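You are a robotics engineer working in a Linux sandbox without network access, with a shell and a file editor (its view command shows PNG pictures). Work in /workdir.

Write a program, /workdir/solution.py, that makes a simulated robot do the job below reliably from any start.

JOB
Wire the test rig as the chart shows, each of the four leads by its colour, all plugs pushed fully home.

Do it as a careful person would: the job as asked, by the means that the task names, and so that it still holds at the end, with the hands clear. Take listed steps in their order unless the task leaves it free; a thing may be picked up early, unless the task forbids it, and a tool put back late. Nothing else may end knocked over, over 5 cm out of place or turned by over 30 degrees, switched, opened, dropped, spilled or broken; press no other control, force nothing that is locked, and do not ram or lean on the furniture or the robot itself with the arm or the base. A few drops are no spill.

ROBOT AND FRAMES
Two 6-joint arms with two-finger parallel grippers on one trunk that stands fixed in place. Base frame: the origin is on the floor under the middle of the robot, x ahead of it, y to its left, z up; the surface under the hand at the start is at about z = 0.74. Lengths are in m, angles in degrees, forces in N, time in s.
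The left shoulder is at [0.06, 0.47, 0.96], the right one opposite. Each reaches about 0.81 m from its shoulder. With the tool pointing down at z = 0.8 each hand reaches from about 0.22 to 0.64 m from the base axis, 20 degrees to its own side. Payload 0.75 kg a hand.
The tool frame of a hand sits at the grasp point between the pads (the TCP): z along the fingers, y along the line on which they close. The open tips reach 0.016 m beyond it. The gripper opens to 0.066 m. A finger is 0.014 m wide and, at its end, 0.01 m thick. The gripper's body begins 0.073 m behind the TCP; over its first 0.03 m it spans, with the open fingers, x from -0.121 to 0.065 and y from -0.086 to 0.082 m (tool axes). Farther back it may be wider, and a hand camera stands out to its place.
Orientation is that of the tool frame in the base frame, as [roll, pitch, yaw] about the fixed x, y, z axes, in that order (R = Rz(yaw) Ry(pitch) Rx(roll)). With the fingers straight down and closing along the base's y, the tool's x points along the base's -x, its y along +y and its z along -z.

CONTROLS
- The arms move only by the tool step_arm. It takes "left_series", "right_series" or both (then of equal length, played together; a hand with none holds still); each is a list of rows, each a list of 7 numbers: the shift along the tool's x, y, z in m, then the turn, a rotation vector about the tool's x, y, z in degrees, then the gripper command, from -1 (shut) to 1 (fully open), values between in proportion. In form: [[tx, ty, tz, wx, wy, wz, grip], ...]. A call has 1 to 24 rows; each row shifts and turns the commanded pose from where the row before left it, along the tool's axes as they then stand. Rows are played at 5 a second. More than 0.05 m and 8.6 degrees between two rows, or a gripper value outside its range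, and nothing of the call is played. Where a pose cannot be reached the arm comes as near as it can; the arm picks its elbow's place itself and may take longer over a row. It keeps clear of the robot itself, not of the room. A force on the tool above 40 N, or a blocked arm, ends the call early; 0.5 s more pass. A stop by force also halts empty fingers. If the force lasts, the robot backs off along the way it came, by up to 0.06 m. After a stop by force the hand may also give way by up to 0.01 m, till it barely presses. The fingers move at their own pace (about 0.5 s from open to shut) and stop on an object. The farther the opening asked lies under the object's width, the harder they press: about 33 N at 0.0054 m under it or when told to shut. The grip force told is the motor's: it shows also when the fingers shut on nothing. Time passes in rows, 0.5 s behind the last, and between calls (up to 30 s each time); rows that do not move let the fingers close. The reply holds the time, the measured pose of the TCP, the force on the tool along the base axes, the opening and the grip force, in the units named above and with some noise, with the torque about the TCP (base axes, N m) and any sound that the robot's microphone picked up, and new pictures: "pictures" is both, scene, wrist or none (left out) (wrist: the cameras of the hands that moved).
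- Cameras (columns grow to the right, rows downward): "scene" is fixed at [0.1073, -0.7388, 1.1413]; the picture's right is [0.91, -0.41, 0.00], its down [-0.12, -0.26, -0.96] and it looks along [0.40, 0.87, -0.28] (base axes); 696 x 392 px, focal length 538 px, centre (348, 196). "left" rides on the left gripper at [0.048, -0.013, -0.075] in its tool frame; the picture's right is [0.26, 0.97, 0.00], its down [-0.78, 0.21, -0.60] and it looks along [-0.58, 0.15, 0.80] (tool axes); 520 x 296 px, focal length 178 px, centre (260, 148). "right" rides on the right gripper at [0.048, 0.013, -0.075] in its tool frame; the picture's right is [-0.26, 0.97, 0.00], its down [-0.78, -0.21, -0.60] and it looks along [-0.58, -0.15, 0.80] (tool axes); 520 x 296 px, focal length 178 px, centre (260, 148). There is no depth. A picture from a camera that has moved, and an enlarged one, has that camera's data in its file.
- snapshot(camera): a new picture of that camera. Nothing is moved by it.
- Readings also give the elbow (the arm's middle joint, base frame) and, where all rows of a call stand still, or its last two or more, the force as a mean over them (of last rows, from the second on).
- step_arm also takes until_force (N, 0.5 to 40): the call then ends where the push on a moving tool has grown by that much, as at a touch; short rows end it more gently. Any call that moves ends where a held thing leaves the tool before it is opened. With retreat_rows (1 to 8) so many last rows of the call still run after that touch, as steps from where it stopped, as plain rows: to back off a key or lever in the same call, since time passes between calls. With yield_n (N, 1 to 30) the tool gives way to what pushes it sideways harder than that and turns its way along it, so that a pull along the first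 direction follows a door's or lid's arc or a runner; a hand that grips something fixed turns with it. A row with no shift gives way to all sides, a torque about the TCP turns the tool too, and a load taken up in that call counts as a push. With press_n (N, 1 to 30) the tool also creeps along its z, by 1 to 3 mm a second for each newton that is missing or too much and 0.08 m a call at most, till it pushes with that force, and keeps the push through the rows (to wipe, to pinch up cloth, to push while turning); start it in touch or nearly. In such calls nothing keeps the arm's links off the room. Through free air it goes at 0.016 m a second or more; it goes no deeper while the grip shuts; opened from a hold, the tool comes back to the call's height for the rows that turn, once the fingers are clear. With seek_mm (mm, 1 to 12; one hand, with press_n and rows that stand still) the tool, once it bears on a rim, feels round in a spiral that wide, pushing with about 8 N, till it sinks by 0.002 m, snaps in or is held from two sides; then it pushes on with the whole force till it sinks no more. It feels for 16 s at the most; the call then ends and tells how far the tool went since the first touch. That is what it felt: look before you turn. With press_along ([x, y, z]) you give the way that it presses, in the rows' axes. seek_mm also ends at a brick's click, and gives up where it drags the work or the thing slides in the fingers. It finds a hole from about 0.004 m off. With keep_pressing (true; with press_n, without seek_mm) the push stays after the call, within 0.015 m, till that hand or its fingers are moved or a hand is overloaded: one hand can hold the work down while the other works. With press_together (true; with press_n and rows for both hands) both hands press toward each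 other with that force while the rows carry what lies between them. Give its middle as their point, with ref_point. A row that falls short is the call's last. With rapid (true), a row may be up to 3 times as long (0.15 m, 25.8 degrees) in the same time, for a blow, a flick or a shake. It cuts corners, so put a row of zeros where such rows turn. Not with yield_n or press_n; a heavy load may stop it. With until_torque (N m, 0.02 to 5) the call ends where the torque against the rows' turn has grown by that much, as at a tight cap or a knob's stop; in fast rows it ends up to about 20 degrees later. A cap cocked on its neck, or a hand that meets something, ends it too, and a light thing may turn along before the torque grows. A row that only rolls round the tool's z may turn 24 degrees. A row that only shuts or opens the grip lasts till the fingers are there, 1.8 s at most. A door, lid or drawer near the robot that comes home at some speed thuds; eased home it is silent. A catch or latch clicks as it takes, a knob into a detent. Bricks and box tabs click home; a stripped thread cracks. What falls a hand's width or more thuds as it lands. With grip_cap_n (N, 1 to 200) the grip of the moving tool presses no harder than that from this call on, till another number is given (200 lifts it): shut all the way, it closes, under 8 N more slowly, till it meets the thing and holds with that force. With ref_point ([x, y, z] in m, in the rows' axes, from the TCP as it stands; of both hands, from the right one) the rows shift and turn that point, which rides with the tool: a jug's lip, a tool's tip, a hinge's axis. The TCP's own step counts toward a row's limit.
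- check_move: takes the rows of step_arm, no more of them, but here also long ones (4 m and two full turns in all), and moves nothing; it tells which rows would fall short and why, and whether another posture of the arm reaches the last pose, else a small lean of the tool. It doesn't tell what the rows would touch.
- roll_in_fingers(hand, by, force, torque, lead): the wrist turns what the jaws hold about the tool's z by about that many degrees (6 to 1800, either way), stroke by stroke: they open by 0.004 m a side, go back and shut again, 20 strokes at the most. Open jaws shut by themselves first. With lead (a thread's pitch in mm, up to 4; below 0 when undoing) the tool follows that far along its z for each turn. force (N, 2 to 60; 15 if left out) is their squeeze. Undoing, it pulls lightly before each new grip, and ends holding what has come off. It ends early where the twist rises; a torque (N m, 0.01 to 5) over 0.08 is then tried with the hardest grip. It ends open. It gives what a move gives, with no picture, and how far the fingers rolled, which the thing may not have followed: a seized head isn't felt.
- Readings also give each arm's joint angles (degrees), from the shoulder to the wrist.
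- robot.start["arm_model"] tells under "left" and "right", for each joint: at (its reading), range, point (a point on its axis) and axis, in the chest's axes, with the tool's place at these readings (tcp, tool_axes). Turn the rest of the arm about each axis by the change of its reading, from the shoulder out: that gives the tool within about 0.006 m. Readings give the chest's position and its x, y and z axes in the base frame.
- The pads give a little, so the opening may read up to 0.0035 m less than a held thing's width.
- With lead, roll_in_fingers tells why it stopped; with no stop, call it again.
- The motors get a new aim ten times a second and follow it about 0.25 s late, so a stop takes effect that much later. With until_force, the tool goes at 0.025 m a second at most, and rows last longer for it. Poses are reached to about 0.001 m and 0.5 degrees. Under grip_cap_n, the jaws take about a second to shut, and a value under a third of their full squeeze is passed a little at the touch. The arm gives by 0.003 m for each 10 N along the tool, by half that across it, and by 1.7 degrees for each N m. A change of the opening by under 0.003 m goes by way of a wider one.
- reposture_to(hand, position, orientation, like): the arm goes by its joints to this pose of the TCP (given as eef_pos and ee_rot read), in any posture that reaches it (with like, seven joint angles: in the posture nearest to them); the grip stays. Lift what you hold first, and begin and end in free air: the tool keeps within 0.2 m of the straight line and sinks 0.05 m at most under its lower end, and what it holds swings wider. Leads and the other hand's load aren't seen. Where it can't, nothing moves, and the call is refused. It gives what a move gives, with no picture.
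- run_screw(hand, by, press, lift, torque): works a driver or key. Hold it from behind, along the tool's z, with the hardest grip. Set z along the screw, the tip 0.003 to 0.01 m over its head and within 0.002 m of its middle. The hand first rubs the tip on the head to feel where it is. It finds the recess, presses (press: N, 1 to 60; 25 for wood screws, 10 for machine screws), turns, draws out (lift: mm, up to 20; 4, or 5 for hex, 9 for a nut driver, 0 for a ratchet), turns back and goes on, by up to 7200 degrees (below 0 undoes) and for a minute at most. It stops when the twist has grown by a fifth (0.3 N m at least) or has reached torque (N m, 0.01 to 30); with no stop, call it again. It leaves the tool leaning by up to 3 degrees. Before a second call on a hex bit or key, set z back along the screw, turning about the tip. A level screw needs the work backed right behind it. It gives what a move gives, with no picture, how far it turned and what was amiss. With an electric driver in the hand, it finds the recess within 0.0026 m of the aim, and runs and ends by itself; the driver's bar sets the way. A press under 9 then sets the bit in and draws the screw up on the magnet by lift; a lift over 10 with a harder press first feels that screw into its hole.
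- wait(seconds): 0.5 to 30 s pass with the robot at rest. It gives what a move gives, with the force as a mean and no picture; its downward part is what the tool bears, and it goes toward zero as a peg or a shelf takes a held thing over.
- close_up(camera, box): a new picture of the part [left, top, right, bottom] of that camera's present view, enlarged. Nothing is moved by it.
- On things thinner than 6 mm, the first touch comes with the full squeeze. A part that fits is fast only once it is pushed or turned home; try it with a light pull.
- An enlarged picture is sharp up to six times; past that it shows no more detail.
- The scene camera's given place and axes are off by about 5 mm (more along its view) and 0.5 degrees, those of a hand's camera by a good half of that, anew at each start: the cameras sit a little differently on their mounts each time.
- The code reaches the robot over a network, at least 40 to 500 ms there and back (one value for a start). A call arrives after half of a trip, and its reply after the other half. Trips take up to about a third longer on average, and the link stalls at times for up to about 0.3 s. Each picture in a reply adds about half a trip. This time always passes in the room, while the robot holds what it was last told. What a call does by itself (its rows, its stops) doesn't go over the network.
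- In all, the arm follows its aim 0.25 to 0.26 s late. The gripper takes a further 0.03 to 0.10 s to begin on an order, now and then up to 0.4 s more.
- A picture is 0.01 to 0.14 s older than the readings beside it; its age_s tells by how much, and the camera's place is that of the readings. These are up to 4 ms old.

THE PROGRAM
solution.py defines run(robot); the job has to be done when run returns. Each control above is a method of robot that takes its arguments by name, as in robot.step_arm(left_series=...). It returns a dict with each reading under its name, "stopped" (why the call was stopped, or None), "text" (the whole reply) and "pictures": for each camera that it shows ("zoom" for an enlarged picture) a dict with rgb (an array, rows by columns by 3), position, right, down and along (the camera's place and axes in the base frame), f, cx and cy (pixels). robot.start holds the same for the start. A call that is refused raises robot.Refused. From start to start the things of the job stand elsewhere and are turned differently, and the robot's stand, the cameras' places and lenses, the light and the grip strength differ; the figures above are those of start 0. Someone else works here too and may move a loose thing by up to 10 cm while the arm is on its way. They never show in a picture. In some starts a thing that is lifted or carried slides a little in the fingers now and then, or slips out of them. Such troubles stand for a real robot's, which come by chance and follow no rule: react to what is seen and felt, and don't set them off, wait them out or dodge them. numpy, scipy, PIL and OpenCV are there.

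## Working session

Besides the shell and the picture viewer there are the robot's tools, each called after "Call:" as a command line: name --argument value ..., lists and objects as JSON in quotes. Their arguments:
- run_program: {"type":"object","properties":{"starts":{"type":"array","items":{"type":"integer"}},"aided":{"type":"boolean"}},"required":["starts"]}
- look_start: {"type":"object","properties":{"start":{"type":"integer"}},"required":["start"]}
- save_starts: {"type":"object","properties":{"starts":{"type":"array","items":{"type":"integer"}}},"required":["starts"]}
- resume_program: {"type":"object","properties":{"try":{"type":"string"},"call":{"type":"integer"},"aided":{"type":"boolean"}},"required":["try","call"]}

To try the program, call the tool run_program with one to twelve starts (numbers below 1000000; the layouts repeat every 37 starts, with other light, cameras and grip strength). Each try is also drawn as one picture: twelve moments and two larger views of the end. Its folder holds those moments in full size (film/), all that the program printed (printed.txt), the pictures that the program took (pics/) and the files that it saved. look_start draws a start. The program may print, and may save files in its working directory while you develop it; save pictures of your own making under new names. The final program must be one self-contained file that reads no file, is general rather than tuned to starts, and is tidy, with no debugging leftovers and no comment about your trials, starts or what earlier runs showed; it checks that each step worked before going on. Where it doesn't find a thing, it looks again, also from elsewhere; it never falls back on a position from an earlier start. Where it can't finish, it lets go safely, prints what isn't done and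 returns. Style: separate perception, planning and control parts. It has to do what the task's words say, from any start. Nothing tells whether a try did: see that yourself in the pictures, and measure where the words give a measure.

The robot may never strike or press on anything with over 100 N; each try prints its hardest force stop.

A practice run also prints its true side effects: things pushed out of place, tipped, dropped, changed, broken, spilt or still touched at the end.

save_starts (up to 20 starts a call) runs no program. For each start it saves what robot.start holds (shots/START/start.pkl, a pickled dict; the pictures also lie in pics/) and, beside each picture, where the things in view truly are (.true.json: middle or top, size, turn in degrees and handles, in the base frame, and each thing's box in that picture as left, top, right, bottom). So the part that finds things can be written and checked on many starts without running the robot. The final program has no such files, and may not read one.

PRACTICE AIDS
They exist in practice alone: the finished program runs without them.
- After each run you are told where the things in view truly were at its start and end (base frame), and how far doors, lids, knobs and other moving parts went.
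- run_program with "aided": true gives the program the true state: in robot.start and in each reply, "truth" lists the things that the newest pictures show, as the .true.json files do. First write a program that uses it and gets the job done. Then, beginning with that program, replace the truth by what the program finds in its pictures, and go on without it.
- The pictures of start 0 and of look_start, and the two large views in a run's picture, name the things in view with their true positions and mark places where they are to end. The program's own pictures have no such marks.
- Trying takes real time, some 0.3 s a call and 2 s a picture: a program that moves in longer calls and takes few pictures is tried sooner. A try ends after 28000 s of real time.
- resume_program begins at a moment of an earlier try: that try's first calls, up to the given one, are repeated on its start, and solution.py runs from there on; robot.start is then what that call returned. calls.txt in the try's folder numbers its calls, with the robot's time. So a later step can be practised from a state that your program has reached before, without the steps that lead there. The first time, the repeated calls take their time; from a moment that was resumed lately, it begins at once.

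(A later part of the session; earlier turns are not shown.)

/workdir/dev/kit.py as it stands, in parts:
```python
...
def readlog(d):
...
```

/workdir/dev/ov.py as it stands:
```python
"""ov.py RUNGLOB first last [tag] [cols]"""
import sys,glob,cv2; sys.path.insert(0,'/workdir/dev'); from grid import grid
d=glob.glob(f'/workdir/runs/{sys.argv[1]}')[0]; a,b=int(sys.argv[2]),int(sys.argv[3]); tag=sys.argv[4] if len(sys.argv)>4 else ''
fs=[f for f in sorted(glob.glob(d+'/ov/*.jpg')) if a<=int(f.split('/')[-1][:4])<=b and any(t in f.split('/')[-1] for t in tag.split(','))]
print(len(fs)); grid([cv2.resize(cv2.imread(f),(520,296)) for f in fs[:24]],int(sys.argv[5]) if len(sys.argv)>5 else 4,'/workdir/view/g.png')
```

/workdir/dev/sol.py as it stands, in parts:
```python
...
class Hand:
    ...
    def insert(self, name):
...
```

```bash
cd /workdir; sed -n 20,330p runs/018_start2/trace.txt | cut -c1-170
```

```text
c10    loc 0.86 188 [ 3.9 -0.2  1.9  0.3 -1.2  3. ]
c10 = look_down -> True
c11 = loose_plugs -> [wn(-102.2,-164.5,3.3 y-24 p0.1 r0) s1.00 room20/20, ww(-78.4,-104.4,3.9 y-21 p0.1 r0) s0.97 room20/20, on(-112.3,-265.1,3.3 y37 p0.0 r-0) s1.00 room
c11 = choose_move -> [on(-112.3,-265.1,3.3 y37 p0.0 r-0) s1.00 room20/20, PHONE PORT]
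c11 = plan_connection -> grasp right lean15 ease11
c11 > look_closer . right on(-112.3,-265.1,3.3 y37 p0.0 r-0) s1.00 room20/20 0.2618
c11 > hover right on(-112.3,-265.1,3.3 y37 p0.0 r-0) s1.00 room20/20 0.2618
c12    r 6 tcp(-129.2,-276.9,63.5 y37 p-15.1 r0) lead [-1.3 -4.5 -7.8] F [0.8 1.6 1.5] o32.2 q-3/31  
c13    r 1 tcp(-129.4,-277.1,62.1 y37 p-15.0 r0) lead [-1.1 -4.3 -6.3] F [-0.8  0.4  1.5] o32.2 q-3/31  
c13    loc 0.97 127 [-3.6  3.2 -0.2 -0.6  0.4  0.4]
c14 = loose_plugs -> [on(-112.1,-264.3,3.3 y37 p0.4 r0) s1.00 room20/20, ow(-151.3,-212.4,4.3 y37 p-0.3 r0) s0.72 room20/20]
c14 = look_closer -> on(-112.1,-264.3,3.3 y37 p0.4 r0) s1.00 room20/20
c14 = plan_connection -> grasp right lean15 ease11
c14 > pick right on(-112.1,-264.3,3.3 y37 p0.4 r0) s1.00 room20/20 0.2618
c15    r 3 tcp(-125.7,-273.3,38.2 y37 p-14.8 r0) lead [ 2.8 -0.7 -4.1] F [-3.3 -3.   1.7] o24.0 q-3/27  
c15 > lower right (-124.9,-273.9,17.0 y-143 p15.0 r180)
c16    r 1 tcp(-125.4,-272.9,33.7 y37 p-14.8 r0) lead [ 3.1 -1.6 -3.6] F [-3.6 -2.7  1.7] o24.0 q-3/27  
c17    r 1 tcp(-122.9,-273.3,30.7 y37 p-15.3 r-0) lead [ 1.  -1.9 -4.6] F [-1.9 -2.5  2.4] o24.0 q-4/26  
c18    r 1 tcp(-126.4,-274.6,27.7 y37 p-15.0 r-0) lead [-2.9 -3.6 -5.9] F [1.8 1.3 1. ] o24.0 q-4/25  
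c19    r 1 tcp(-125.3,-273.4,24.0 y37 p-14.8 r0) lead [ 2.6 -1.5 -2.9] F [-3.8 -2.7  2.4] o24.0 q-4/25  
c20    r 1 tcp(-124.3,-273.3,20.5 y37 p-14.8 r0) lead [ 2.4 -2.3 -3.4] F [-3.4 -3.   2. ] o24.0 q-4/25  
c21    r 1 tcp(-124.2,-273.4,18.3 y37 p-15.3 r0) lead [-2.7 -6.8 -8.1] F [-1.1  0.9 12.7] o23.9 q-4/24  
c22    r 1 tcp(-123.9,-272.8,18.5 y37 p-15.5 r0) lead [-3.6 -8.  -9.8] F [-0.1  1.4 14.2] o23.9 q-4/24  
c22 = lower -> 0.0015
c23    r 1 tcp(-124.0,-273.2,18.2 y37 p-15.5 r0) lead [-3.5 -7.5 -9.4] F [0.6 1.7 9.8] o11.3 q-4/24  
c23 > insert right PHONE PORT
c23 > carry_to right (-39.1,-272.4,70.4 y-180 p15.8 r180)
c24    r 14 tip(-19.6,-271.3,53.5 y0 p0.6 r0) lead [ 2.8 -0.8 -2.2] F [-3.7 -3.   1. ] o11.3 q-12/45  
c25    r 1 tip(-19.4,-271.0,53.6 y0 p0.5 r0) lead [ 2.6 -1.  -2.2] F [-5.2 -3.7  2.1] o11.3 q-12/45  
c25    loc 0.95 140 [-0.3  1.  -1.4 -0.1  0.1 -0.1]
c26    fit_held 1.00 81
c26 = held_pose -> (-10.5,-0.2,17.4 y-180 p-17.8 r180)
c26 > glide right PHONE PORT [0. 0.] -0.0060
c27    r 1 tip(-14.8,-272.1,52.3 y0 p0.8 r-0) lead [-1.  -4.8 -6.7] F [1.4 1.6 2.1] o11.3 q-15/43  
c28    r 1 tip(-10.7,-272.7,49.5 y-0 p-0.1 r0) lead [-1.5 -5.2 -7.1] F [1.  1.2 1.8] o11.3 q-16/42  
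c29    r 1 tip(-9.9,-274.1,46.6 y0 p0.2 r-0) lead [ 1.8 -2.5 -2.4] F [-4.8 -3.2  1.6] o11.3 q-16/42  
c30    r 1 tip(-6.7,-272.8,47.8 y-0 p-0.3 r1) lead [ 1.7 -2.4 -3.9] F [-2.3 -2.3  2.6] o11.3 q-16/42  
c31    r 1 tip(-7.9,-274.2,44.0 y0 p0.1 r-0) lead [ 2.4 -3.3 -2.8] F [-4.5 -3.6  0.3] o11.3 q-16/42  
c32    r 1 tip(-5.8,-274.8,43.7 y0 p0.0 r-0) lead [ 2.8 -2.8 -2.7] F [-4.5 -4.6  1.9] o11.3 q-16/42  
c33    r 1 tip(-5.8,-274.8,43.7 y0 p0.0 r-0) lead [ 2.8 -2.8 -2.7] F [-3.8 -3.   1.3] o11.3 q-16/42  
c33    loc 1.00 128 [ 0.4 -0.3 -0.3 -0.1  0.1  0.1]
c34    fit_held 1.00 81
c34 = held_pose -> (-10.5,-0.2,17.3 y-180 p-17.9 r180)
c34 > glide right PHONE PORT [0. 0.] 0.0025
c35    r 1 tip(-3.3,-274.9,42.4 y0 p0.1 r-0) lead [ 2.8 -0.9 -2.5] F [-4.  -2.9  1.3] o11.3 q-16/42  
c36    r 1 tip(-1.9,-274.5,40.7 y0 p0.1 r-0) lead [ 3.  -1.2 -2.1] F [-4.5 -3.   1.4] o11.3 q-16/42  
c37    r 1 tip(0.6,-274.6,40.9 y0 p0.0 r0) lead [ 2.5 -1.6 -3.1] F [-4.4 -3.   1.2] o11.3 q-15/42  
c38    r 1 tip(0.6,-273.7,40.1 y-0 p0.0 r0) lead [ 3.5 -2.9 -3.5] F [-4.2 -1.6  2.4] o11.3 q-15/41  
c39    r 1 tip(1.3,-275.3,39.6 y-0 p0.0 r-0) lead [ 3.1 -4.2 -3.5] F [-6.3 -1.9  2.4] o11.3 q-16/42  
c40    r 1 tip(1.6,-274.9,39.0 y-0 p0.2 r-0) lead [ 4.6 -2.9 -3.6] F [-10.2  -5.2   8. ] o11.3 q-15/42  
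c41    r 1 tip(1.6,-274.5,39.3 y0 p0.0 r-0) lead [ 6.9 -4.1 -4. ] F [-14.1  -6.7   7.4] o11.3 q-16/42  
c42    r 1 tip(2.6,-275.1,38.7 y-0 p0.1 r0) lead [ 6.8 -3.5 -4.3] F [-13.5  -7.6   7.8] o11.3 q-15/42  
c42 > push_home right PHONE PORT
c43    r 9 tip(7.1,-274.8,39.0 y-0 p1.3 r-0) lead [ 2. -4. -5.] F [-20.3  -7.2   8.7] o11.3 q-14/44 {'heard': 'snap'} P16
c44    r 9 tip(7.5,-275.3,38.9 y0 p2.0 r-0) lead [ 1.6 -3.6 -5.2] F [-25.1  -7.7   3.4] o11.3 q-13/45  P16
c45    r 3 tip(6.8,-275.4,39.1 y0 p0.9 r0) lead [ 2.4 -3.1 -4.9] F [1.  9.2 1.5] o11.3 q-14/42  P1
c45 = push_home -> True
c45 > let_go right
c46    r 1 tip(9.7,-281.6,38.3 y0 p0.8 r-0) lead [-2.2  6.4  3.8] F [ 3.1  4.7 -1.6] o26.0 q-14/42  
c47    r 5 tcp(-15.7,-290.3,95.4 y-0 p-17.7 r-1) lead [-5.4 10.   6.9] F [ 3.8  2.9 -2.3] o26.4 q-14/47  
c47 > look_down right -0.1300 -0.2193 0.2000
c48    r 8 tcp(-222.8,-226.3,202.2 y14 p-20.6 r-6) lead [-6.7  9.  10.1] F [ 0.2 -0.1 -3.4] o65.8 q-21/62  
c49    r 1 tcp(-223.5,-226.2,202.2 y15 p-20.6 r-6) lead [-6.   8.9 10.1] F [ 0.   0.2 -3. ] o65.8 q-21/62  
c49    loc 0.82 205 [-0.6 -0.9  0.3  0.6 -0.3  0.1]
c49 = look_down -> True
c50 = loose_plugs -> [wn(-101.6,-165.0,3.3 y-24 p0.1 r0) s0.99 room20/20, ww(-79.0,-104.8,4.0 y-21 p0.1 r0) s0.77 room20/20, ow(-151.4,-207.6,3.9 y52 p0.1 r0) s1.00 room2
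c50 = choose_move -> [bb(-97.1,45.0,4.6 y16 p0.2 r0) s1.00 room19/20, BOOT JIG -]
c50 = plan_connection -> grasp left lean25 ease11
c51    r 9 tcp(-180.8,-536.3,261.7 y-0 p-1.1 r1) lead [ 3.4  3.8 -2.5] F [-3.8 -0.2 -3. ] o65.8 q2/77  
c51 > look_closer . left bb(-97.1,45.0,4.6 y16 p0.2 r0) s1.00 room19/20 0.4363
c51 > hover left bb(-97.1,45.0,4.6 y16 p0.2 r0) s1.00 room19/20 0.4363
c52    l 11 tcp(-116.8,38.6,66.1 y17 p-25.2 r-0) lead [-5.5  1.8 -8.1] F [ 1.5 -0.8  1.5] o28.9 q-34/43  
c53    l 1 tcp(-117.1,39.0,65.0 y17 p-25.2 r-0) lead [-5.2  1.3 -7. ] F [ 1.1 -0.6  1.4] o28.9 q-34/43  
c53    loc 0.94 196 [-5.6  2.4 -1.6  0.1  0.8 -1.5]
c54 = loose_plugs -> [bb(-95.4,45.5,5.0 y16 p-0.2 r-2) s1.00 room19/20, bb(-115.5,-8.7,4.7 y150 p0.0 r0) s0.82 room20/7]
c54 = look_closer -> bb(-95.4,45.5,5.0 y16 p-0.2 r-2) s1.00 room19/20
c54 = plan_connection -> grasp left lean25 ease12
c54 > pick left bb(-95.4,45.5,5.0 y16 p-0.2 r-2) s1.00 room19/20 0.4363
c55    l 3 tcp(-109.8,40.5,38.7 y16 p-25.1 r-0) lead [ 0.6  0.4 -4.1] F [-3.2  3.1  2.1] o20.9 q-37/41  
c55 > lower left (-110.7,41.0,17.9 y-164 p25.0 r180)
c56    l 1 tcp(-108.8,40.6,36.1 y17 p-25.1 r-0) lead [-1.1  0.8 -5.5] F [-2.8  2.5  2.1] o20.9 q-37/41  
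c57    l 1 tcp(-110.9,40.2,32.0 y16 p-25.1 r0) lead [-2.2 -0.3 -5.4] F [-2.1  2.4  1.1] o20.9 q-37/41  
c58    l 1 tcp(-110.8,41.3,27.9 y16 p-24.8 r0) lead [-0.6  1.  -5.2] F [-2.7  2.2  2.5] o20.9 q-37/40  
c59    l 1 tcp(-111.0,41.4,23.6 y16 p-24.7 r1) lead [-0.3  0.7 -5. ] F [-3.2  3.5  2.2] o20.9 q-37/40  
c60    l 1 tcp(-111.1,41.2,21.3 y16 p-24.7 r0) lead [-0.   0.5 -6.7] F [-4.8  3.3  5.4] o21.1 q-37/40  
c61    l 1 tcp(-110.5,40.9,21.6 y16 p-24.8 r0) lead [ -0.4   0.6 -10.5] F [-10.7   6.6  14.2] o22.3 q-38/40  
c61 = lower -> 0.0036
c62    l 1 tcp(-110.1,41.1,21.4 y16 p-25.2 r0) lead [0. 0. 0.] F [ 0.8  0.7 -1.5] o12.6 q-38/40 {'stopped': 'stopped in row 1 (left hand): the force on the tool passed it
c62 !! pick the left arm was stopped: stopped in row 1 (left hand): the force on the tool passed its limit at 40 N (the readings are from after the stop); the commanded p
c62 > let_go left
c63    l 1 tcp(-110.2,41.4,21.4 y16 p-25.2 r1) lead [ 0.1 -0.3 -0. ] F [ 1.8 -1.8  0.4] o27.8 q-38/40  
c64    l 5 tcp(-118.2,43.7,60.0 y16 p-25.1 r1) lead [-0.8 -3.1  9.7] F [ 4.  -3.5 -3.5] o27.3 q-35/44  
c64 > look_down left -0.1086 0.0416 0.2000
c65    l 8 tcp(-208.3,43.4,201.9 y-14 p-19.4 r5) lead [-2.8 -0.2  4.4] F [ 3.1 -4.3 -1.2] o65.9 q-19/58  
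c66    l 1 tcp(-210.2,43.1,203.2 y-15 p-19.3 r5) lead [-0.8  0.2  3.1] F [ 2.5 -4.9 -0.4] o65.9 q-19/58  
c66    loc 0.60 242 [-0.2  0.4  2.1  0.3 -0.3  0.1]
c66 = look_down -> True
c67 = loose_plugs -> [rb(-113.7,73.2,4.5 y17 p0.1 r-0) s1.00 room20/20, rb(-90.0,2.5,4.6 y7 p0.1 r-0) s0.89 room20/4, bb(-97.1,44.3,4.6 y18 p0.1 r-0) s1.00 room20/20, bb(
c67 = choose_move -> [rb(-113.7,73.2,4.5 y17 p0.1 r-0) s1.00 room20/20, BOOT JIG +]
c67 = plan_connection -> grasp left lean25 ease11
c67 > look_closer . left rb(-113.7,73.2,4.5 y17 p0.1 r-0) s1.00 room20/20 0.4363
c67 > hover left rb(-113.7,73.2,4.5 y17 p0.1 r-0) s1.00 room20/20 0.4363
c68    l 8 tcp(-136.9,67.0,62.8 y17 p-24.7 r-0) lead [-0.8  3.2 -5.9] F [ 1.5 -2.7  2.5] o29.9 q-35/41  
c69    l 1 tcp(-136.6,68.0,61.8 y17 p-24.8 r-0) lead [-1.2  2.2 -4.9] F [0.  0.2 1.8] o29.9 q-36/41  
c69    loc 0.86 192 [-0.4 -3.1 -0.2  0.4  0.8 -0.2]
c70 = loose_plugs -> [rb(-111.7,73.1,5.2 y17 p-0.5 r-2) s1.00 room20/20]
c70 = look_closer -> rb(-111.7,73.1,5.2 y17 p-0.5 r-2) s1.00 room20/20
c70 = plan_connection -> grasp left lean20 ease11
c70 > pick left rb(-111.7,73.1,5.2 y17 p-0.5 r-2) s1.00 room20/20 0.3491
c71    l 3 tcp(-127.0,69.4,39.2 y17 p-19.7 r-0) lead [ 1.  -1.3 -4.4] F [-3.2  3.   1.5] o21.8 q-30/37  
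c71 > lower left (-127.0,68.5,17.9 y-163 p20.0 r180)
c72    l 1 tcp(-127.1,68.9,35.1 y17 p-19.8 r0) lead [ 0.4 -3.  -4.1] F [-2.9  4.2  2.2] o21.8 q-30/37  
c73    l 1 tcp(-127.1,68.7,31.3 y17 p-19.8 r0) lead [ 0.3 -3.1 -4.2] F [-1.8  3.4  2.5] o21.8 q-31/36  
c74    l 1 tcp(-127.5,69.0,27.0 y17 p-19.7 r0) lead [ 0.7 -3.6 -3.9] F [-3.4  3.5  1.6] o21.8 q-31/36  
c75    l 1 tcp(-126.5,66.4,24.4 y17 p-20.1 r-0) lead [-0.1 -1.6 -5.3] F [-1.   2.7  1.9] o21.8 q-32/35  
c76    l 1 tcp(-126.2,66.4,22.2 y17 p-20.0 r-1) lead [ 0.5  1.8 -7.1] F [-3.3  1.7  6.5] o22.0 q-32/35  
c77    l 1 tcp(-126.1,66.1,21.8 y17 p-20.0 r-0) lead [ -0.3   3.8 -10.6] F [-5.9  2.  11.3] o21.8 q-32/35  
c77 = lower -> 0.0038
c78    l 1 tcp(-126.0,67.2,21.9 y16 p-20.1 r0) lead [0. 0. 0.] F [0.2 0.8 2.1] o15.3 q-32/35 {'stopped': 'stopped in row 1 (left hand): the force on the tool passed its l
c78 !! pick the left arm was stopped: stopped in row 1 (left hand): the force on the tool passed its limit at 40 N (the readings are from after the stop); the commanded p
c78 > let_go left
c79    l 1 tcp(-126.2,67.5,21.9 y16 p-20.1 r0) lead [ 0.3 -0.3  0.1] F [ 1.7 -1.6  1.1] o30.4 q-32/35  
c80    l 5 tcp(-135.5,68.5,60.7 y17 p-19.9 r0) lead [ 0.3 -1.7  8.6] F [ 3.9 -3.5 -2.3] o30.3 q-28/40  
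c80 > look_down left -0.1251 0.0697 0.2000
c81    l 8 tcp(-225.9,69.9,202.6 y-14 p-19.7 r5) lead [-1.7  1.5  2.8] F [ 2.3 -4.1 -1. ] o65.8 q-19/56  
c82    l 1 tcp(-227.0,70.8,202.1 y-15 p-19.6 r5) lead [-0.6  0.6  3.3] F [ 3.4 -4.5 -0.4] o65.8 q-19/56  
c82    loc 0.61 255 [-0.1 -0.3  1.8  0.1 -0.3  0.3]
c82 = look_down -> True
c83 = loose_plugs -> [rb(-112.3,74.4,4.6 y17 p0.0 r-0) s1.00 room20/20, rb(-86.2,2.1,4.6 y7 p-0.1 r-0) s0.89 room20/6, bb(-96.3,43.9,4.5 y18 p0.2 r-0) s1.00 room20/20, bb
c83 = choose_move -> [ow(-151.4,-207.6,3.9 y52 p0.1 r0) s1.00 room20/20, METER OUT]
c83 = plan_connection -> grasp right lean15 ease9
c84    l 7 tcp(-182.9,305.8,258.4 y0 p-0.0 r-1) lead [4.4 1.5 0.9] F [-4.2  0.  -2.2] o65.8 q4/77  
c84 > look_closer . right ow(-151.4,-207.6,3.9 y52 p0.1 r0) s1.00 room20/20 0.2618
c84 > hover right ow(-151.4,-207.6,3.9 y52 p0.1 r0) s1.00 room20/20 0.2618
c85    r 12 tcp(-157.5,-231.4,68.3 y52 p-15.8 r-1) lead [ -9.7   6.  -11. ] F [-0.2 -1.5  1.1] o36.1 q-0/32  
c86    r 1 tcp(-158.3,-231.4,66.7 y52 p-15.6 r-1) lead [-8.8  6.  -9.4] F [-0.8 -2.   1.2] o36.1 q-0/32  
c86    loc 0.89 324 [1.3 0.7 1.7 0.1 0.4 0.3]
c87 = loose_plugs -> [ow(-150.2,-206.6,4.3 y53 p-0.4 r0) s1.00 room20/20]
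c87 = look_closer -> ow(-150.2,-206.6,4.3 y53 p-0.4 r0) s1.00 room20/20
c87 = plan_connection -> grasp right lean15 ease11
c87 > pick right ow(-150.2,-206.6,4.3 y53 p-0.4 r0) s1.00 room20/20 0.2618
c88    r 3 tcp(-152.8,-226.4,41.9 y53 p-15.7 r-1) lead [-7.3  9.2 -7.8] F [-3.  -3.1  2. ] o28.0 q-1/28  
c88 > lower right (-159.8,-219.4,17.4 y-127 p15.0 r180)
c89    r 1 tcp(-158.3,-221.5,37.6 y53 p-15.2 r-1) lead [-8.9  8.6 -7.7] F [-3.9 -4.   1. ] o28.0 q-0/28  
c90    r 1 tcp(-158.6,-220.1,33.8 y53 p-15.0 r-1) lead [-9.   9.9 -7.6] F [-2.7 -4.   1.6] o28.0 q-0/28  
c91    r 1 tcp(-161.1,-217.5,29.6 y53 p-14.9 r0) lead [-7.5  7.8 -7.5] F [-3.1 -3.3  2.2] o28.0 q2/28  
c92    r 1 tcp(-159.3,-219.1,28.8 y53 p-15.1 r-0) lead [-10.    1.9 -11.1] F [-0.1  0.8  1.2] o28.0 q1/27  
c93    r 1 tcp(-159.7,-220.9,24.8 y53 p-14.6 r-0) lead [-10.5   3.8 -11. ] F [-0.5 -0.5  2.5] o28.0 q1/27  
c94    r 1 tcp(-159.3,-219.2,21.0 y53 p-15.2 r0) lead [-12.9   4.6 -11.1] F [-0.1 -0.4  2.7] o28.0 q2/26  
c95    r 1 tcp(-160.3,-219.4,17.7 y53 p-15.1 r0) lead [-12.4   4.5 -11.7] F [-1.  -2.8  9.2] o27.9 q2/26  
c95 = lower -> 0.0003
c96    r 1 tcp(-161.5,-218.0,17.7 y53 p-15.2 r0) lead [-11.1   3.  -11.8] F [-1.4 -2.6 10.1] o14.9 q2/26  
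c96 > insert right METER OUT
c96 > carry_to right (-43.2,-163.3,68.4 y-180 p14.7 r-180)
c97    r 16 tip(-10.5,-170.6,60.0 y-0 p-1.4 r-0) lead [-5.3  6.7 -8.7] F [-3.3 -2.6  0.7] o14.9 q-13/60  
c98    r 1 tip(-9.2,-170.4,60.2 y-0 p-1.6 r-0) lead [-6.6  6.5 -8.8] F [-1.7  0.   0.9] o14.9 q-13/60  
c98    loc 0.87 195 [ 1.1  0.9 -0.6 -0.1  0.1  0.1]
c99    fit_held 0.96 94
c99 = held_pose -> (-11.5,-0.1,15.9 y179 p-15.6 r180)
c99 > glide right METER OUT [0. 0.] -0.0060
c100    r 1 tip(-13.8,-166.7,52.7 y-0 p0.1 r-0) lead [-8.2 10.3 -9.3] F [-5.  -5.   0.5] o14.9 q-13/59  
c101    r 1 tip(-11.0,-164.1,48.7 y0 p-0.1 r-0) lead [-5.3  7.4 -9.4] F [-4.9 -6.1  1.4] o14.9 q-13/59  
c102    r 1 tip(-6.0,-163.5,46.2 y-0 p0.1 r0) lead [ -6.4   5.9 -10.1] F [-5.8 -6.5  1.1] o14.9 q-12/59  
c103    r 1 tip(-4.7,-163.6,46.3 y-0 p0.0 r1) lead [ -7.6   6.1 -10.2] F [-5.3 -5.8  1.5] o14.9 q-12/59  
c103    loc 0.95 157 [ 0.1 -0.1 -0.5 -0.1  0.2  0. ]
c104    fit_held 0.96 93
c104 = held_pose -> (-11.6,-0.1,15.9 y179 p-15.3 r180)
c104 > glide right METER OUT [0. 0.] 0.0025
c105    r 1 tip(-4.1,-164.9,43.9 y0 p-0.2 r-0) lead [ -6.6   5.3 -10.2] F [-6.3 -5.7  1.5] o14.9 q-12/59  
c106    r 1 tip(-2.2,-164.9,43.3 y0 p-0.1 r0) lead [ -8.1   5.5 -11.3] F [-2.2 -1.7  0.3] o14.9 q-12/58  
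c107    r 1 tip(-3.0,-166.4,42.7 y-0 p0.3 r0) lead [ -8.2   5.1 -12.4] F [-2.9 -3.4  1.2] o14.9 q-12/59  
c108    r 1 tip(-2.3,-166.7,40.8 y0 p-0.0 r-0) lead [ -8.5   8.6 -10.7] F [-3.4 -4.5  1. ] o14.9 q-12/59  
c109    r 1 tip(-1.8,-166.8,38.4 y0 p0.3 r-0) lead [-6.7  8.  -8.8] F [-6.  -6.8  1.6] o14.9 q-12/59  
c110    r 1 tip(0.5,-165.4,38.7 y0 p0.1 r-0) lead [-6.2  6.4 -8.1] F [-7.2 -7.   0.7] o14.9 q-12/59  
c111    r 1 tip(1.1,-164.9,38.8 y0 p0.1 r-0) lead [-4.8  5.2 -8.2] F [-8.6 -7.9  1. ] o14.9 q-12/59  
c112    r 1 tip(1.1,-164.9,38.8 y-0 p0.1 r-0) lead [-3.8  4.2 -8.2] F [-4.9 -2.4  1.3] o14.9 q-12/59  
c113    r 1 tip(2.5,-165.3,39.0 y-0 p-0.1 r0) lead [-4.2  3.6 -8.2] F [-2.5  0.1  2.8] o14.9 q-12/59  
c113 > push_home right METER OUT
c114    r 9 tip(10.1,-165.1,39.0 y0 p1.1 r-1) lead [-12.    3.3  -8.8] F [-18.6  -8.    7.6] o14.9 q-11/62 {'heard': 'snap'} P16
c115    r 9 tip(9.7,-164.6,38.6 y1 p2.3 r-1) lead [-11.8   2.8  -9. ] F [-30.7 -14.9   5. ] o14.9 q-10/64  P16
c116    r 3 tip(9.6,-165.7,39.0 y1 p0.7 r0) lead [-11.4   4.5  -8.6] F [ 4.1 16.8 -0.2] o14.9 q-10/60  P1
c116 = push_home -> True
c116 > let_go right
c117    r 1 tip(13.9,-173.6,38.5 y1 p0.7 r-1) lead [-3.6  8.   3.9] F [3.7 9.2 0.6] o30.4 q-11/60  
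c118    r 5 tcp(-8.7,-187.8,91.6 y-1 p-15.0 r-1) lead [-10.6  16.2  12.4] F [ 5.9  5.6 -1.9] o29.9 q-12/65  
c118 > look_down right -0.1300 -0.2165 0.2000
c119    r 8 tcp(-219.6,-225.6,205.6 y14 p-20.6 r-6) lead [-11.5   7.2   3.3] F [ 1.4  5.1 -1.2] o66.1 q-22/63  
c120    r 1 tcp(-220.7,-226.5,205.3 y14 p-20.5 r-6) lead [-10.4   8.1   3.6] F [ 3.4  5.6 -0.4] o66.1 q-22/63  
c120    loc 0.81 190 [-0.1 -0.6  0.2  0.4 -0.3 -0. ]
c120 = look_down -> True
c121 = loose_plugs -> [bb(-179.5,-379.7,4.6 y172 p-0.0 r0) s0.66 room1/20, bb(-84.2,-25.8,4.6 y-21 p0.1 r-0) s0.62 room4/20, wn(-103.3,-162.7,3.3 y-22 p0.1 r0) s0.99 room
c121 = choose_move -> [wn(-103.3,-162.7,3.3 y-22 p0.1 r0) s0.99 room20/10, METER IN]
c121 = plan_connection -> grasp right lean25 ease12
c121 > look_closer . right wn(-103.3,-162.7,3.3 y-22 p0.1 r0) s0.99 room20/10 0.4363
c121 > hover right wn(-103.3,-162.7,3.3 y-22 p0.1 r0) s0.99 room20/10 0.4363
c122    r 8 tcp(-111.1,-166.5,68.4 y-24 p-26.2 r-0) lead [-13.8   8.8 -13. ] F [1.4 1.7 1.3] o31.7 q-28/63  
c123    r 1 tcp(-111.1,-166.7,67.1 y-24 p-26.3 r-0) lead [-13.8   8.9 -11.7] F [0.6 0.7 1.5] o31.7 q-28/63  
c123    loc 0.84 130 [0.4 0.3 0.6 0.  0.4 0.2]
c124 = loose_plugs -> [wn(-100.7,-165.9,3.6 y-24 p-0.0 r0) s0.95 room20/20]
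c124 = look_closer -> wn(-100.7,-165.9,3.6 y-24 p-0.0 r0) s0.95 room20/20
c124 = plan_connection -> grasp right lean25 ease12
c124 > pick right wn(-100.7,-165.9,3.6 y-24 p-0.0 r0) s0.95 room20/20 0.4363
c125    r 3 tcp(-103.2,-171.9,41.5 y-25 p-26.4 r-0) lead [-13.4  14.1  -9.1] F [-3.1 -5.9  1.5] o24.0 q-29/61  
c125 > lower right (-115.3,-159.4,17.9 y156 p25.0 r180)
c126    r 1 tcp(-111.3,-163.7,37.5 y-24 p-25.2 r0) lead [-15.9  15.5  -8.9] F [-2.5 -6.   0.9] o24.0 q-28/60  
c127    r 1 tcp(-114.1,-160.7,33.2 y-24 p-25.1 r-0) lead [-16.5  15.7  -8.6] F [-3.  -6.4  2. ] o24.0 q-28/60  
c128    r 1 tcp(-115.2,-159.4,29.7 y-24 p-24.9 r-0) lead [-16.5  15.4  -9.1] F [-2.5 -4.8  1.9] o24.0 q-28/60  
c129    r 1 tcp(-114.3,-156.4,27.7 y-24 p-25.1 r1) lead [-16.6  12.1 -10.6] F [-1.  -1.3  2.5] o24.0 q-28/59  
c130    r 1 tcp(-116.7,-161.1,25.3 y-24 p-25.3 r-0) lead [-17.6   8.6 -12.4] F [1.3 0.4 0.9] o24.0 q-29/60  
c131    r 1 tcp(-116.5,-160.6,21.3 y-23 p-24.7 r-0) lead [-12.9  13.8  -9.4] F [-3.8 -4.3  1.1] o24.0 q-28/59  
c132    r 1 tcp(-114.8,-159.5,18.1 y-24 p-24.8 r-0) lead [-12.7  13.3  -9.4] F [-3.4 -6.1  2.5] o24.0 q-28/59  
c132 = lower -> 0.0002
c133    r 1 tcp(-113.8,-158.0,17.7 y-24 p-24.9 r1) lead [-13.7  11.9  -9.1] F [-2.3 -2.4  1.1] o11.6 q-28/58  
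c133 > insert right METER IN
c133 > carry_to right (-40.0,-123.3,66.4 y-180 p24.7 r-180)
c134    r 12 tip(-5.8,-138.0,55.8 y-2 p-0.4 r-1) lead [-11.   13.4  -9.7] F [-7.6 -7.7  1.5] o11.5 q-24/60  
c135    r 1 tip(-4.7,-138.2,55.4 y-2 p-0.5 r-1) lead [-12.1  13.7  -9.2] F [-6.2 -6.1  0.3] o11.5 q-24/60  
c135    loc 0.80 250 [ 0.6 -0.1 -0.4 -0.1  0.1  0. ]
c136    fit_held 0.89 76
c136 = held_pose -> (-5.3,0.4,15.2 y180 p-21.9 r-180)
c136 > glide right METER IN [0. 0.] -0.0060
c137    r 1 tip(-11.7,-128.9,49.8 y-0 p-1.2 r-0) lead [-12.1  13.8  -9.1] F [-7.2 -8.8  1. ] o11.5 q-21/61  
c138    r 1 tip(-7.6,-126.8,46.2 y-0 p-0.2 r-0) lead [-12.6  14.8  -9.4] F [ -9.4 -10.5   1.2] o11.5 q-19/61  
c139    r 1 tip(-6.7,-125.2,43.2 y0 p-0.2 r0) lead [-12.1  14.5  -8. ] F [ -8.8 -10.6   2.1] o11.5 q-19/61  
c140    r 1 tip(-5.4,-124.9,42.7 y0 p-0.2 r0) lead [-11.2  14.1  -7.8] F [ -8.7 -10.4   2.3] o11.5 q-19/62  
c141    r 1 tip(-4.6,-125.6,42.7 y-0 p-0.2 r0) lead [-11.9  14.8  -7.8] F [-7.9 -9.8  2. ] o11.5 q-19/62  
c141    loc 0.82 217 [-0.1  0.3  0.  -0.   0.1  0.1]
c142    fit_held 0.95 80
c142 = held_pose -> (-4.1,0.2,16.2 y-179 p-27.8 r180)
c142 > glide right METER IN [0. 0.] 0.0025
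c143    r 1 tip(-5.3,-124.7,40.0 y0 p2.4 r-0) lead [-9.8 20.3 16. ] F [ 3.7  5.9 -1.2] o11.5 q-23/57  
c144    r 1 tip(-3.2,-125.0,40.9 y0 p0.6 r-0) lead [-9.4 20.2 16.2] F [ 3.5  6.  -1.9] o11.5 q-25/56  
c145    r 1 tip(-3.1,-125.6,40.1 y-0 p0.2 r-0) lead [-8.4 20.3 17.2] F [ 2.5  5.7 -2. ] o11.5 q-26/55  
c146    r 1 tip(-2.9,-125.0,40.1 y0 p-0.0 r0) lead [-4.9 17.4 17.9] F [-1.5  2.4 -3.5] o11.5 q-26/55  
c147    r 1 tip(-3.0,-125.3,40.0 y0 p0.0 r-0) lead [-3.7 16.8 18. ] F [-2.9 -0.8 -5.1] o11.5 q-26/55  
c147 > push_home right METER IN
c148    r 9 tip(1.5,-124.3,40.8 y1 p1.4 r-0) lead [-8.4 15.7 16.7] F [-27.1 -17.4   5.5] o11.5 q-24/57  P16
c149    r 9 tip(1.3,-124.7,40.2 y1 p1.5 r0) lead [-8.3 16.4 17.3] F [-15.2   3.2   4.4] o11.5 q-24/55  P16
c150    r 9 tip(1.0,-124.7,40.8 y1 p2.4 r-0) lead [0. 0. 0.] F [-5.1 -4.8  4.9] o11.5 q-22/57 {'stopped': 'stopped in row 4 (right hand): the force on the tool passed its
c150 !! push_home the right arm was stopped: stopped in row 4 (right hand): the force on the tool passed its limit at 40 N (the readings are from after the stop); the com
c150 !! insert the right arm was stopped: stopped in row 4 (right hand): the force on the tool passed its limit at 40 N (the readings are from after the stop); the comman
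c150 > lay_down right (-70.0,-161.0,3.3 y0 p-0.0 r0)
c150 > carry_to right (-86.0,-161.0,37.6 y180 p25.0 r180)
c151    r 12 tip(-68.9,-160.9,24.7 y-1 p2.7 r0) lead [ -3.6  -3.  -10.5] F [0.2 1.  1.4] o11.5 q-29/45  
c151 > lower right (-86.0,-161.0,17.6 y180 p25.0 r180)
c152    r 1 tip(-68.3,-160.9,19.4 y-1 p2.7 r0) lead [-1.6  1.1 -5.3] F [-2.9 -4.5  2.2] o11.5 q-29/45  
c153    r 1 tip(-68.2,-160.1,16.3 y-1 p2.7 r0) lead [-2.3  0.4 -6.2] F [-3.6 -3.6  1. ] o11.5 q-29/45  
c154    r 1 tip(-68.2,-159.6,12.1 y-1 p2.8 r0) lead [-3.  -0.8 -6. ] F [-3.9 -5.5  2.4] o11.5 q-29/44  
c155    r 1 tip(-68.1,-159.4,10.7 y-1 p2.9 r0) lead [-3.7 -2.1 -8.6] F [-1.5 -1.2  1.8] o11.5 q-29/44  
c156    r 1 tip(-69.8,-163.3,4.1 y-1 p3.0 r-0) lead [-5.6 -3.8 -9.8] F [-0.7 -0.7  1.2] o11.5 q-30/44  
c156 = lower -> -0.0002
c156 > let_go right
c157    r 1 tcp(-87.0,-163.2,17.3 y0 p-24.8 r-0) lead [-5.4 -3.9 -9.7] F [0.7 1.4 4.8] o26.1 q-30/44  
c158    r 5 tcp(-94.7,-162.6,56.8 y-0 p-25.0 r-0) lead [-1.2  1.  11.7] F [ 4.6  5.  -2.5] o26.2 q-28/47  
c158 > look_down right -0.1129 -0.1588 0.2000
c159    r 7 tcp(-212.4,-160.9,200.1 y15 p-20.2 r-5) lead [-2.7  1.5 10.3] F [ 1.9  4.3 -1.3] o66.1 q-20/66  
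c160    r 1 tcp(-213.4,-161.4,200.8 y15 p-20.1 r-5) lead [-1.7  2.   9.6] F [ 1.8  3.1 -1.8] o66.1 q-20/66  
c160    loc 0.72 202 [-0.2 -0.1  0.6  0.3 -0.2 -0.2]
c160 = look_down -> True
c161 = loose_plugs -> [rb(-88.9,4.8,4.5 y8 p0.2 r-0) s0.87 room20/4, bb(-90.8,-25.1,4.7 y-37 p-0.1 r0) s0.90 room8/20, bb(-92.6,46.6,4.7 y19 p0.0 r-0) s0.66 room20/20, wn
c161 = choose_move -> [ww(-73.1,-101.7,3.8 y-3 p0.2 r-0) s0.95 room20/20, DC SUPPLY USB]
c161 = plan_connection -> grasp left lean25 ease11
c162    r 11 tcp(-182.5,-532.3,258.8 y0 p-1.1 r2) lead [ 3.8 -0.5  9.3] F [ 0.4  0.8 -3.6] o66.1 q3/76  
c162 > look_closer . left ww(-73.1,-101.7,3.8 y-3 p0.2 r-0) s0.95 room20/20 0.4363
c162 > hover left ww(-73.1,-101.7,3.8 y-3 p0.2 r-0) s0.95 room20/20 0.4363
c163    l 15 tcp(-94.1,-97.3,63.8 y-2 p-25.0 r-0) lead [-4.7 -1.7 -7.2] F [-0.2 -0.3  1.8] o35.9 q-25/51  
c164    l 1 tcp(-94.1,-97.6,63.8 y-2 p-25.0 r-0) lead [-4.8 -1.4 -7.2] F [0.1 1.4 2.4] o35.9 q-25/51  
c164    loc 0.86 196 [-0.5  0.3 -1.7  0.3  0.7 -0.3]
c165 = loose_plugs -> [ww(-66.3,-102.8,4.1 y-2 p0.5 r0) s0.97 room20/20]
c165 = look_closer -> ww(-66.3,-102.8,4.1 y-2 p0.5 r0) s0.97 room20/20
c165 = plan_connection -> grasp left lean25 ease12
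c165 > pick left ww(-66.3,-102.8,4.1 y-2 p0.5 r0) s0.97 room20/20 0.4363
c166    l 3 tcp(-79.9,-98.7,36.4 y-2 p-24.9 r0) lead [-0.7 -2.6 -4.6] F [-4.4  6.9  1.7] o28.0 q-26/50  
c166 > lower left (-82.3,-102.2,17.7 y178 p25.0 r180)
c167    l 1 tcp(-80.8,-102.8,32.8 y-2 p-25.3 r-0) lead [-4.3 -3.2 -4.9] F [-4.2  6.2  1.4] o28.0 q-26/50  
c168    l 1 tcp(-82.2,-104.0,30.3 y-2 p-24.8 r-0) lead [-5.  -1.8 -6.8] F [-1.8  2.3  2. ] o28.0 q-25/49  
c169    l 1 tcp(-82.0,-101.7,25.2 y-2 p-24.9 r0) lead [-4.2 -2.3 -5.2] F [-3.2  6.6  1.9] o28.0 q-26/49  
c170    l 1 tcp(-82.9,-101.8,21.3 y-2 p-24.8 r0) lead [-3.5 -2.6 -5.3] F [-4.4  8.   2.5] o28.0 q-26/49  
c171    l 1 tcp(-81.9,-103.7,20.9 y-2 p-24.9 r0) lead [-1.7  0.9 -8.8] F [-5.9  7.4  4.6] o27.5 q-26/49  
c172    l 1 tcp(-81.8,-104.0,19.5 y-3 p-25.4 r0) lead [ -4.9   6.4 -14.9] F [-1.4 -4.7 13.4] o28.3 q-27/49  
c172 = lower -> 0.0018
c173    l 1 tcp(-80.9,-102.2,19.8 y-3 p-25.6 r-0) lead [ -5.8   4.5 -15.2] F [-2.5 -1.7 14.6] o15.1 q-27/48  
c173 > insert left DC SUPPLY USB
c173 > carry_to left (-42.5,-41.7,65.7 y180 p25.9 r-180)
c174    l 12 tip(-16.2,-39.1,48.1 y1 p0.2 r0) lead [-0.2 -1.7 -3.5] F [-4.7  5.5  1.5] o15.1 q-26/46  
c175    l 1 tip(-15.4,-39.8,48.9 y1 p0.0 r0) lead [-1.  -1.  -4.2] F [-4.7  3.5  2. ] o15.1 q-26/46  
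c175    loc 0.85 391 [-0.5  1.3 -1.6  0.1  0.1 -0.3]
c176    fit_held 0.57 55
c176    fit_held 0.94 99
c176 = held_pose -> (-1.4,0.0,15.4 y-180 p-28.1 r-180)
c176 !! insert the plug has slid too far in the fingers
c176 > lay_down left (-70.0,-75.0,4.0 y0 p-0.0 r0)
c176 > carry_to left (-86.0,-75.0,37.6 y180 p25.0 r180)
c177    l 10 tip(-67.6,-72.9,22.1 y1 p3.1 r1) lead [-4.9  1.1 -8. ] F [ 0.5 -0.4  1.1] o15.1 q-27/48  
c177 > lower left (-86.0,-75.0,17.6 y180 p25.0 r180)
c178    l 1 tip(-68.8,-73.5,17.5 y0 p3.2 r1) lead [-5.2  0.2 -7.4] F [ 0.  -0.1  1.6] o15.1 q-27/47  
c179    l 1 tip(-67.8,-76.0,16.4 y-0 p2.8 r0) lead [ -6.7   1.3 -10.2] F [ 1.3 -1.6  2. ] o15.1 q-28/46  
c180    l 1 tip(-69.3,-74.8,9.9 y-0 p3.2 r0) lead [-6.3  1.  -7.8] F [-0.7  1.6  1.2] o15.1 q-28/46  
c181    l 1 tip(-69.6,-74.5,7.2 y-0 p3.2 r0) lead [-6.1  0.7 -9. ] F [ 0.6 -1.5  1.2] o15.1 q-28/46  
c182    l 1 tip(-69.1,-75.8,5.8 y0 p3.0 r0) lead [-3.6 -2.7 -7.3] F [-4.   7.5  5.1] o15.1 q-28/46  
c183    l 1 tip(-68.7,-76.3,5.5 y-0 p2.9 r0) lead [-4.1 -1.6 -9.2] F [-5.3  7.3  7.4] o15.1 q-28/45  
c184    l 1 tip(-68.7,-76.7,5.4 y-0 p2.7 r0) lead [ -4.9   1.2 -10.9] F [-6.2  7.2  7.8] o15.1 q-29/46  
c185    l 1 tip(-68.3,-76.6,5.3 y-0 p3.2 r0) lead [ -4.3   4.1 -13.4] F [-6.1  6.1  9. ] o15.1 q-28/46  
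c186    l 1 tip(-67.9,-77.1,5.9 y-0 p2.9 r-0) lead [ -7.    8.7 -19.1] F [-2.9 -0.5 12.7] o15.1 q-28/45  
c186 = lower -> 0.0020
c186 > let_go left
c187    l 1 tcp(-85.8,-79.2,19.9 y-0 p-25.3 r-1) lead [ -6.   10.9 -19.3] F [ 0.7 -4.   9.5] o29.1 q-28/45  
c188    l 5 tcp(-90.7,-77.1,58.7 y1 p-25.4 r-1) lead [-4.  -3.7 12.9] F [ 3.5 -5.9 -3.4] o29.9 q-27/49  
c188 > look_down left -0.0843 -0.1012 0.2000
c189    l 6 tcp(-182.7,-99.8,198.6 y-14 p-19.4 r5) lead [-2.6 -3.5 16.5] F [-1.2  1.  -2.8] o66.3 q-17/71  
c190    l 1 tcp(-183.7,-99.7,199.1 y-14 p-19.4 r5) lead [-1.7 -3.7 16. ] F [ 0.5  0.  -2.9] o66.3 q-17/72  
```

```bash
cd /workdir; python dev/ov.py '018_start2' 121 200 find,fit_held 3; python - <<'E'
import sys; sys.path.insert(0,'/workdir/dev')
import kit
L=kit.readlog('/workdir/runs/018_start2')
for i in (43,44,45,46,47,62,148,149,150): print(i,L[i][2]['text'][:700].replace('\n',' | '),'\n')
E
```

```text
10
43 t: 51.8 | left_eef_pos: [0.3258, 0.4229, 1.0005] | left_ee_rot: [-177.5, 0.4, -175.2] | left_contact_force: [1.4, -0.5, -0.5] | left_mean force: [1.15, -0.25, -0.22] | left_torque: [0.0, -0.05, 0.01] | left_gripper_width: 0.066 | left_gripper_force: 0.1 | left_joint angles: [8.4, -16.3, 0.0, 118.7, 2.4, 76.7, 12.8] | left_elbow: [0.0332, 0.4753, 1.2675] | right_eef_pos: [0.4917, -0.1697, 0.792] | right_ee_rot: [178.9, 15.5, 177.1] | right_contact_force: [-20.3, -7.2, 8.7] | right_mean force: [-18.86, -8.02, 7.31] | right_torque: [0.04, -0.04, -0.08] | right_gripper_width: 0.0113 | right_gripper_force: 30.2 | right_joint angles: [38.3, 39.2, 0.0, 85.6, -13.5, 43.5, 49.9] | right_elbow: [0.2463, -0.3238, 1.1584] | right joints all 

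44 t: 54.2 | left_eef_pos: [0.3258, 0.4229, 1.0006] | left_ee_rot: [-177.5, 0.4, -175.2] | left_contact_force: [0.5, -1.0, -0.7] | left_mean force: [1.2, -0.17, -0.46] | left_torque: [0.03, -0.02, 0.04] | left_gripper_width: 0.066 | left_gripper_force: 0.1 | left_joint angles: [8.4, -16.3, 0.0, 118.7, 2.4, 76.7, 12.8] | left_elbow: [0.0332, 0.4753, 1.2675] | right_eef_pos: [0.4917, -0.1695, 0.7924] | right_ee_rot: [179.1, 14.8, 177.5] | right_contact_force: [-25.1, -7.7, 3.4] | right_mean force: [-21.54, -6.05, 3.88] | right_torque: [0.06, 0.06, -0.03] | right_gripper_width: 0.0113 | right_gripper_force: 29.6 | right_joint angles: [38.1, 39.5, 0.0, 84.8, -12.7, 44.6, 48.8] | right_elbow: [0.2454, -0.324, 1.1553] | right joints allo 

45 t: 55.4 | left_eef_pos: [0.3249, 0.4235, 1.0014] | left_ee_rot: [-177.5, 0.4, -175.2] | left_contact_force: [1.5, -0.2, -0.3] | left_mean force: [1.16, -0.25, -0.39] | left_torque: [-0.02, -0.04, 0.03] | left_gripper_width: 0.066 | left_gripper_force: 0.0 | left_joint angles: [8.4, -16.3, 0.0, 118.7, 2.4, 76.7, 12.8] | left_elbow: [0.0332, 0.4753, 1.2675] | right_eef_pos: [0.4923, -0.1712, 0.791] | right_ee_rot: [178.5, 15.9, 177.4] | right_contact_force: [1.0, 9.2, 1.5] | right_mean force: [-8.06, 3.19, 3.85] | right_torque: [0.03, 0.14, 0.01] | right_gripper_width: 0.0113 | right_gripper_force: 30.0 | right_joint angles: [38.2, 38.8, 0.0, 86.5, -13.6, 42.4, 49.6] | right_elbow: [0.2434, -0.3255, 1.1587] | right joints allow a  

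46 t: 56.4 | left_eef_pos: [0.3249, 0.4235, 1.0014] | left_ee_rot: [-177.5, 0.4, -175.2] | left_contact_force: [0.8, 0.0, 0.1] | left_mean force: [1.08, -0.3, -0.31] | left_torque: [-0.01, 0.02, 0.02] | left_gripper_width: 0.066 | left_gripper_force: 0.1 | left_joint angles: [8.4, -16.3, 0.0, 118.7, 2.4, 76.7, 12.8] | left_elbow: [0.0332, 0.4753, 1.2675] | right_eef_pos: [0.4952, -0.177, 0.7907] | right_ee_rot: [178.7, 16.1, 177.1] | right_contact_force: [3.1, 4.7, -1.6] | right_mean force: [2.62, 5.82, -0.55] | right_torque: [-0.05, 0.08, -0.06] | right_gripper_width: 0.026 | right_gripper_force: 0.1 | right_joint angles: [37.6, 38.8, 0.0, 86.7, -14.0, 42.4, 49.6] | right_elbow: [0.2512, -0.3267, 1.1571] | right joints allow a tur 

47 t: 58.0 | left_eef_pos: [0.3248, 0.4235, 1.0015] | left_ee_rot: [-177.5, 0.5, -175.2] | left_contact_force: [0.8, -0.4, -1.0] | left_torque: [0.02, -0.05, 0.01] | left_gripper_width: 0.066 | left_gripper_force: 0.0 | left_joint angles: [8.4, -16.4, 0.0, 118.7, 2.4, 76.7, 12.8] | left_elbow: [0.0332, 0.4753, 1.2675] | right_eef_pos: [0.4896, -0.185, 0.8339] | right_ee_rot: [179.6, 16.5, 176.5] | right_contact_force: [3.8, 2.9, -2.3] | right_torque: [0.09, -0.11, 0.0] | right_gripper_width: 0.0264 | right_gripper_force: 0.1 | right_joint angles: [37.5, 33.0, 0.0, 87.9, -14.2, 47.1, 49.4] | right_elbow: [0.2303, -0.3391, 1.1782] | right joints allow a turn about the tool's z of: [120.0, -220.0] | chest position: [0.0004, 0.0002,  

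62 t: 76.8 | left_eef_pos: [0.3974, 0.1631, 0.7566] | left_ee_rot: [-178.7, 24.6, -156.7] | left_contact_force: [0.8, 0.7, -1.5] | left_mean force: [-10.92, 8.45, 15.14] | left_torque: [-0.15, -0.05, -0.08] | left_gripper_width: 0.0126 | left_gripper_force: 0.0 | left_joint angles: [52.3, 36.8, 0.0, 102.3, -38.3, 39.6, 104.8] | left_elbow: [0.1982, 0.292, 1.1646] | right_eef_pos: [0.3231, -0.4256, 1.0023] | right_ee_rot: [177.9, 0.0, 177.4] | right_contact_force: [-1.3, -0.5, -0.3] | right_mean force: [-2.26, -0.14, -0.66] | right_torque: [0.0, -0.11, -0.01] | right_gripper_width: 0.0658 | right_gripper_force: 0.0 | right_joint angles: [8.2, -16.3, 0.0, 118.4, 2.0, 77.6, 10.3] | right_elbow: [0.0308, -0.4756, 1.265] | left joints a 

148 t: 173.2 | left_eef_pos: [0.3249, 0.4193, 0.9943] | left_ee_rot: [-176.7, -1.7, -174.8] | left_contact_force: [-0.5, -0.2, -1.0] | left_mean force: [-0.22, 0.13, -0.09] | left_torque: [-0.01, 0.03, 0.01] | left_gripper_width: 0.0658 | left_gripper_force: 0.0 | left_joint angles: [8.4, -14.8, 0.0, 118.5, 3.7, 77.2, 12.7] | left_elbow: [0.0385, 0.4739, 1.2634] | right_eef_pos: [0.4919, -0.022, 0.7899] | right_ee_rot: [179.7, 25.2, 178.8] | right_contact_force: [-27.1, -17.4, 5.5] | right_mean force: [-19.34, -11.38, -0.18] | right_torque: [-0.06, 0.08, -0.05] | right_gripper_width: 0.0115 | right_gripper_force: 30.1 | right_joint angles: [52.3, 57.2, 0.0, 52.5, -23.8, 56.7, 64.2] | right_elbow: [0.2358, -0.2428, 1.0701] | right jo 

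149 t: 175.6 | left_eef_pos: [0.3249, 0.4194, 0.9943] | left_ee_rot: [-176.7, -1.7, -174.8] | left_contact_force: [-0.3, -0.5, 0.2] | left_mean force: [-0.39, -0.11, 0.07] | left_torque: [0.03, -0.03, 0.02] | left_gripper_width: 0.0658 | left_gripper_force: 0.0 | left_joint angles: [8.4, -14.8, 0.0, 118.5, 3.7, 77.2, 12.7] | left_elbow: [0.0385, 0.4739, 1.2634] | right_eef_pos: [0.4921, -0.0225, 0.79] | right_ee_rot: [178.8, 25.1, 178.9] | right_contact_force: [-15.2, 3.2, 4.4] | right_mean force: [-21.87, -8.02, 2.94] | right_torque: [-0.16, 0.32, -0.08] | right_gripper_width: 0.0115 | right_gripper_force: 30.3 | right_joint angles: [52.1, 56.6, 0.0, 53.8, -23.5, 55.4, 63.9] | right_elbow: [0.2355, -0.2469, 1.0742] | right joints a 

150 t: 176.9 | left_eef_pos: [0.3249, 0.4194, 0.9943] | left_ee_rot: [-176.7, -1.7, -174.8] | left_contact_force: [-0.8, -0.6, -0.2] | left_mean force: [-0.25, 0.36, 0.25] | left_torque: [0.0, 0.03, -0.01] | left_gripper_width: 0.0658 | left_gripper_force: 0.0 | left_joint angles: [8.4, -14.8, 0.0, 118.5, 3.7, 77.2, 12.7] | left_elbow: [0.0385, 0.4739, 1.2634] | right_eef_pos: [0.491, -0.0229, 0.7906] | right_ee_rot: [179.7, 24.1, 179.3] | right_contact_force: [-5.1, -4.8, 4.9] | right_mean force: [-23.93, -8.75, -0.58] | right_torque: [0.04, -0.07, 0.0] | right_gripper_width: 0.0115 | right_gripper_force: 29.9 | right_joint angles: [52.0, 57.3, 0.0, 51.9, -22.4, 57.4, 62.5] | right_elbow: [0.236, -0.2451, 1.0712] | right joints all 
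```

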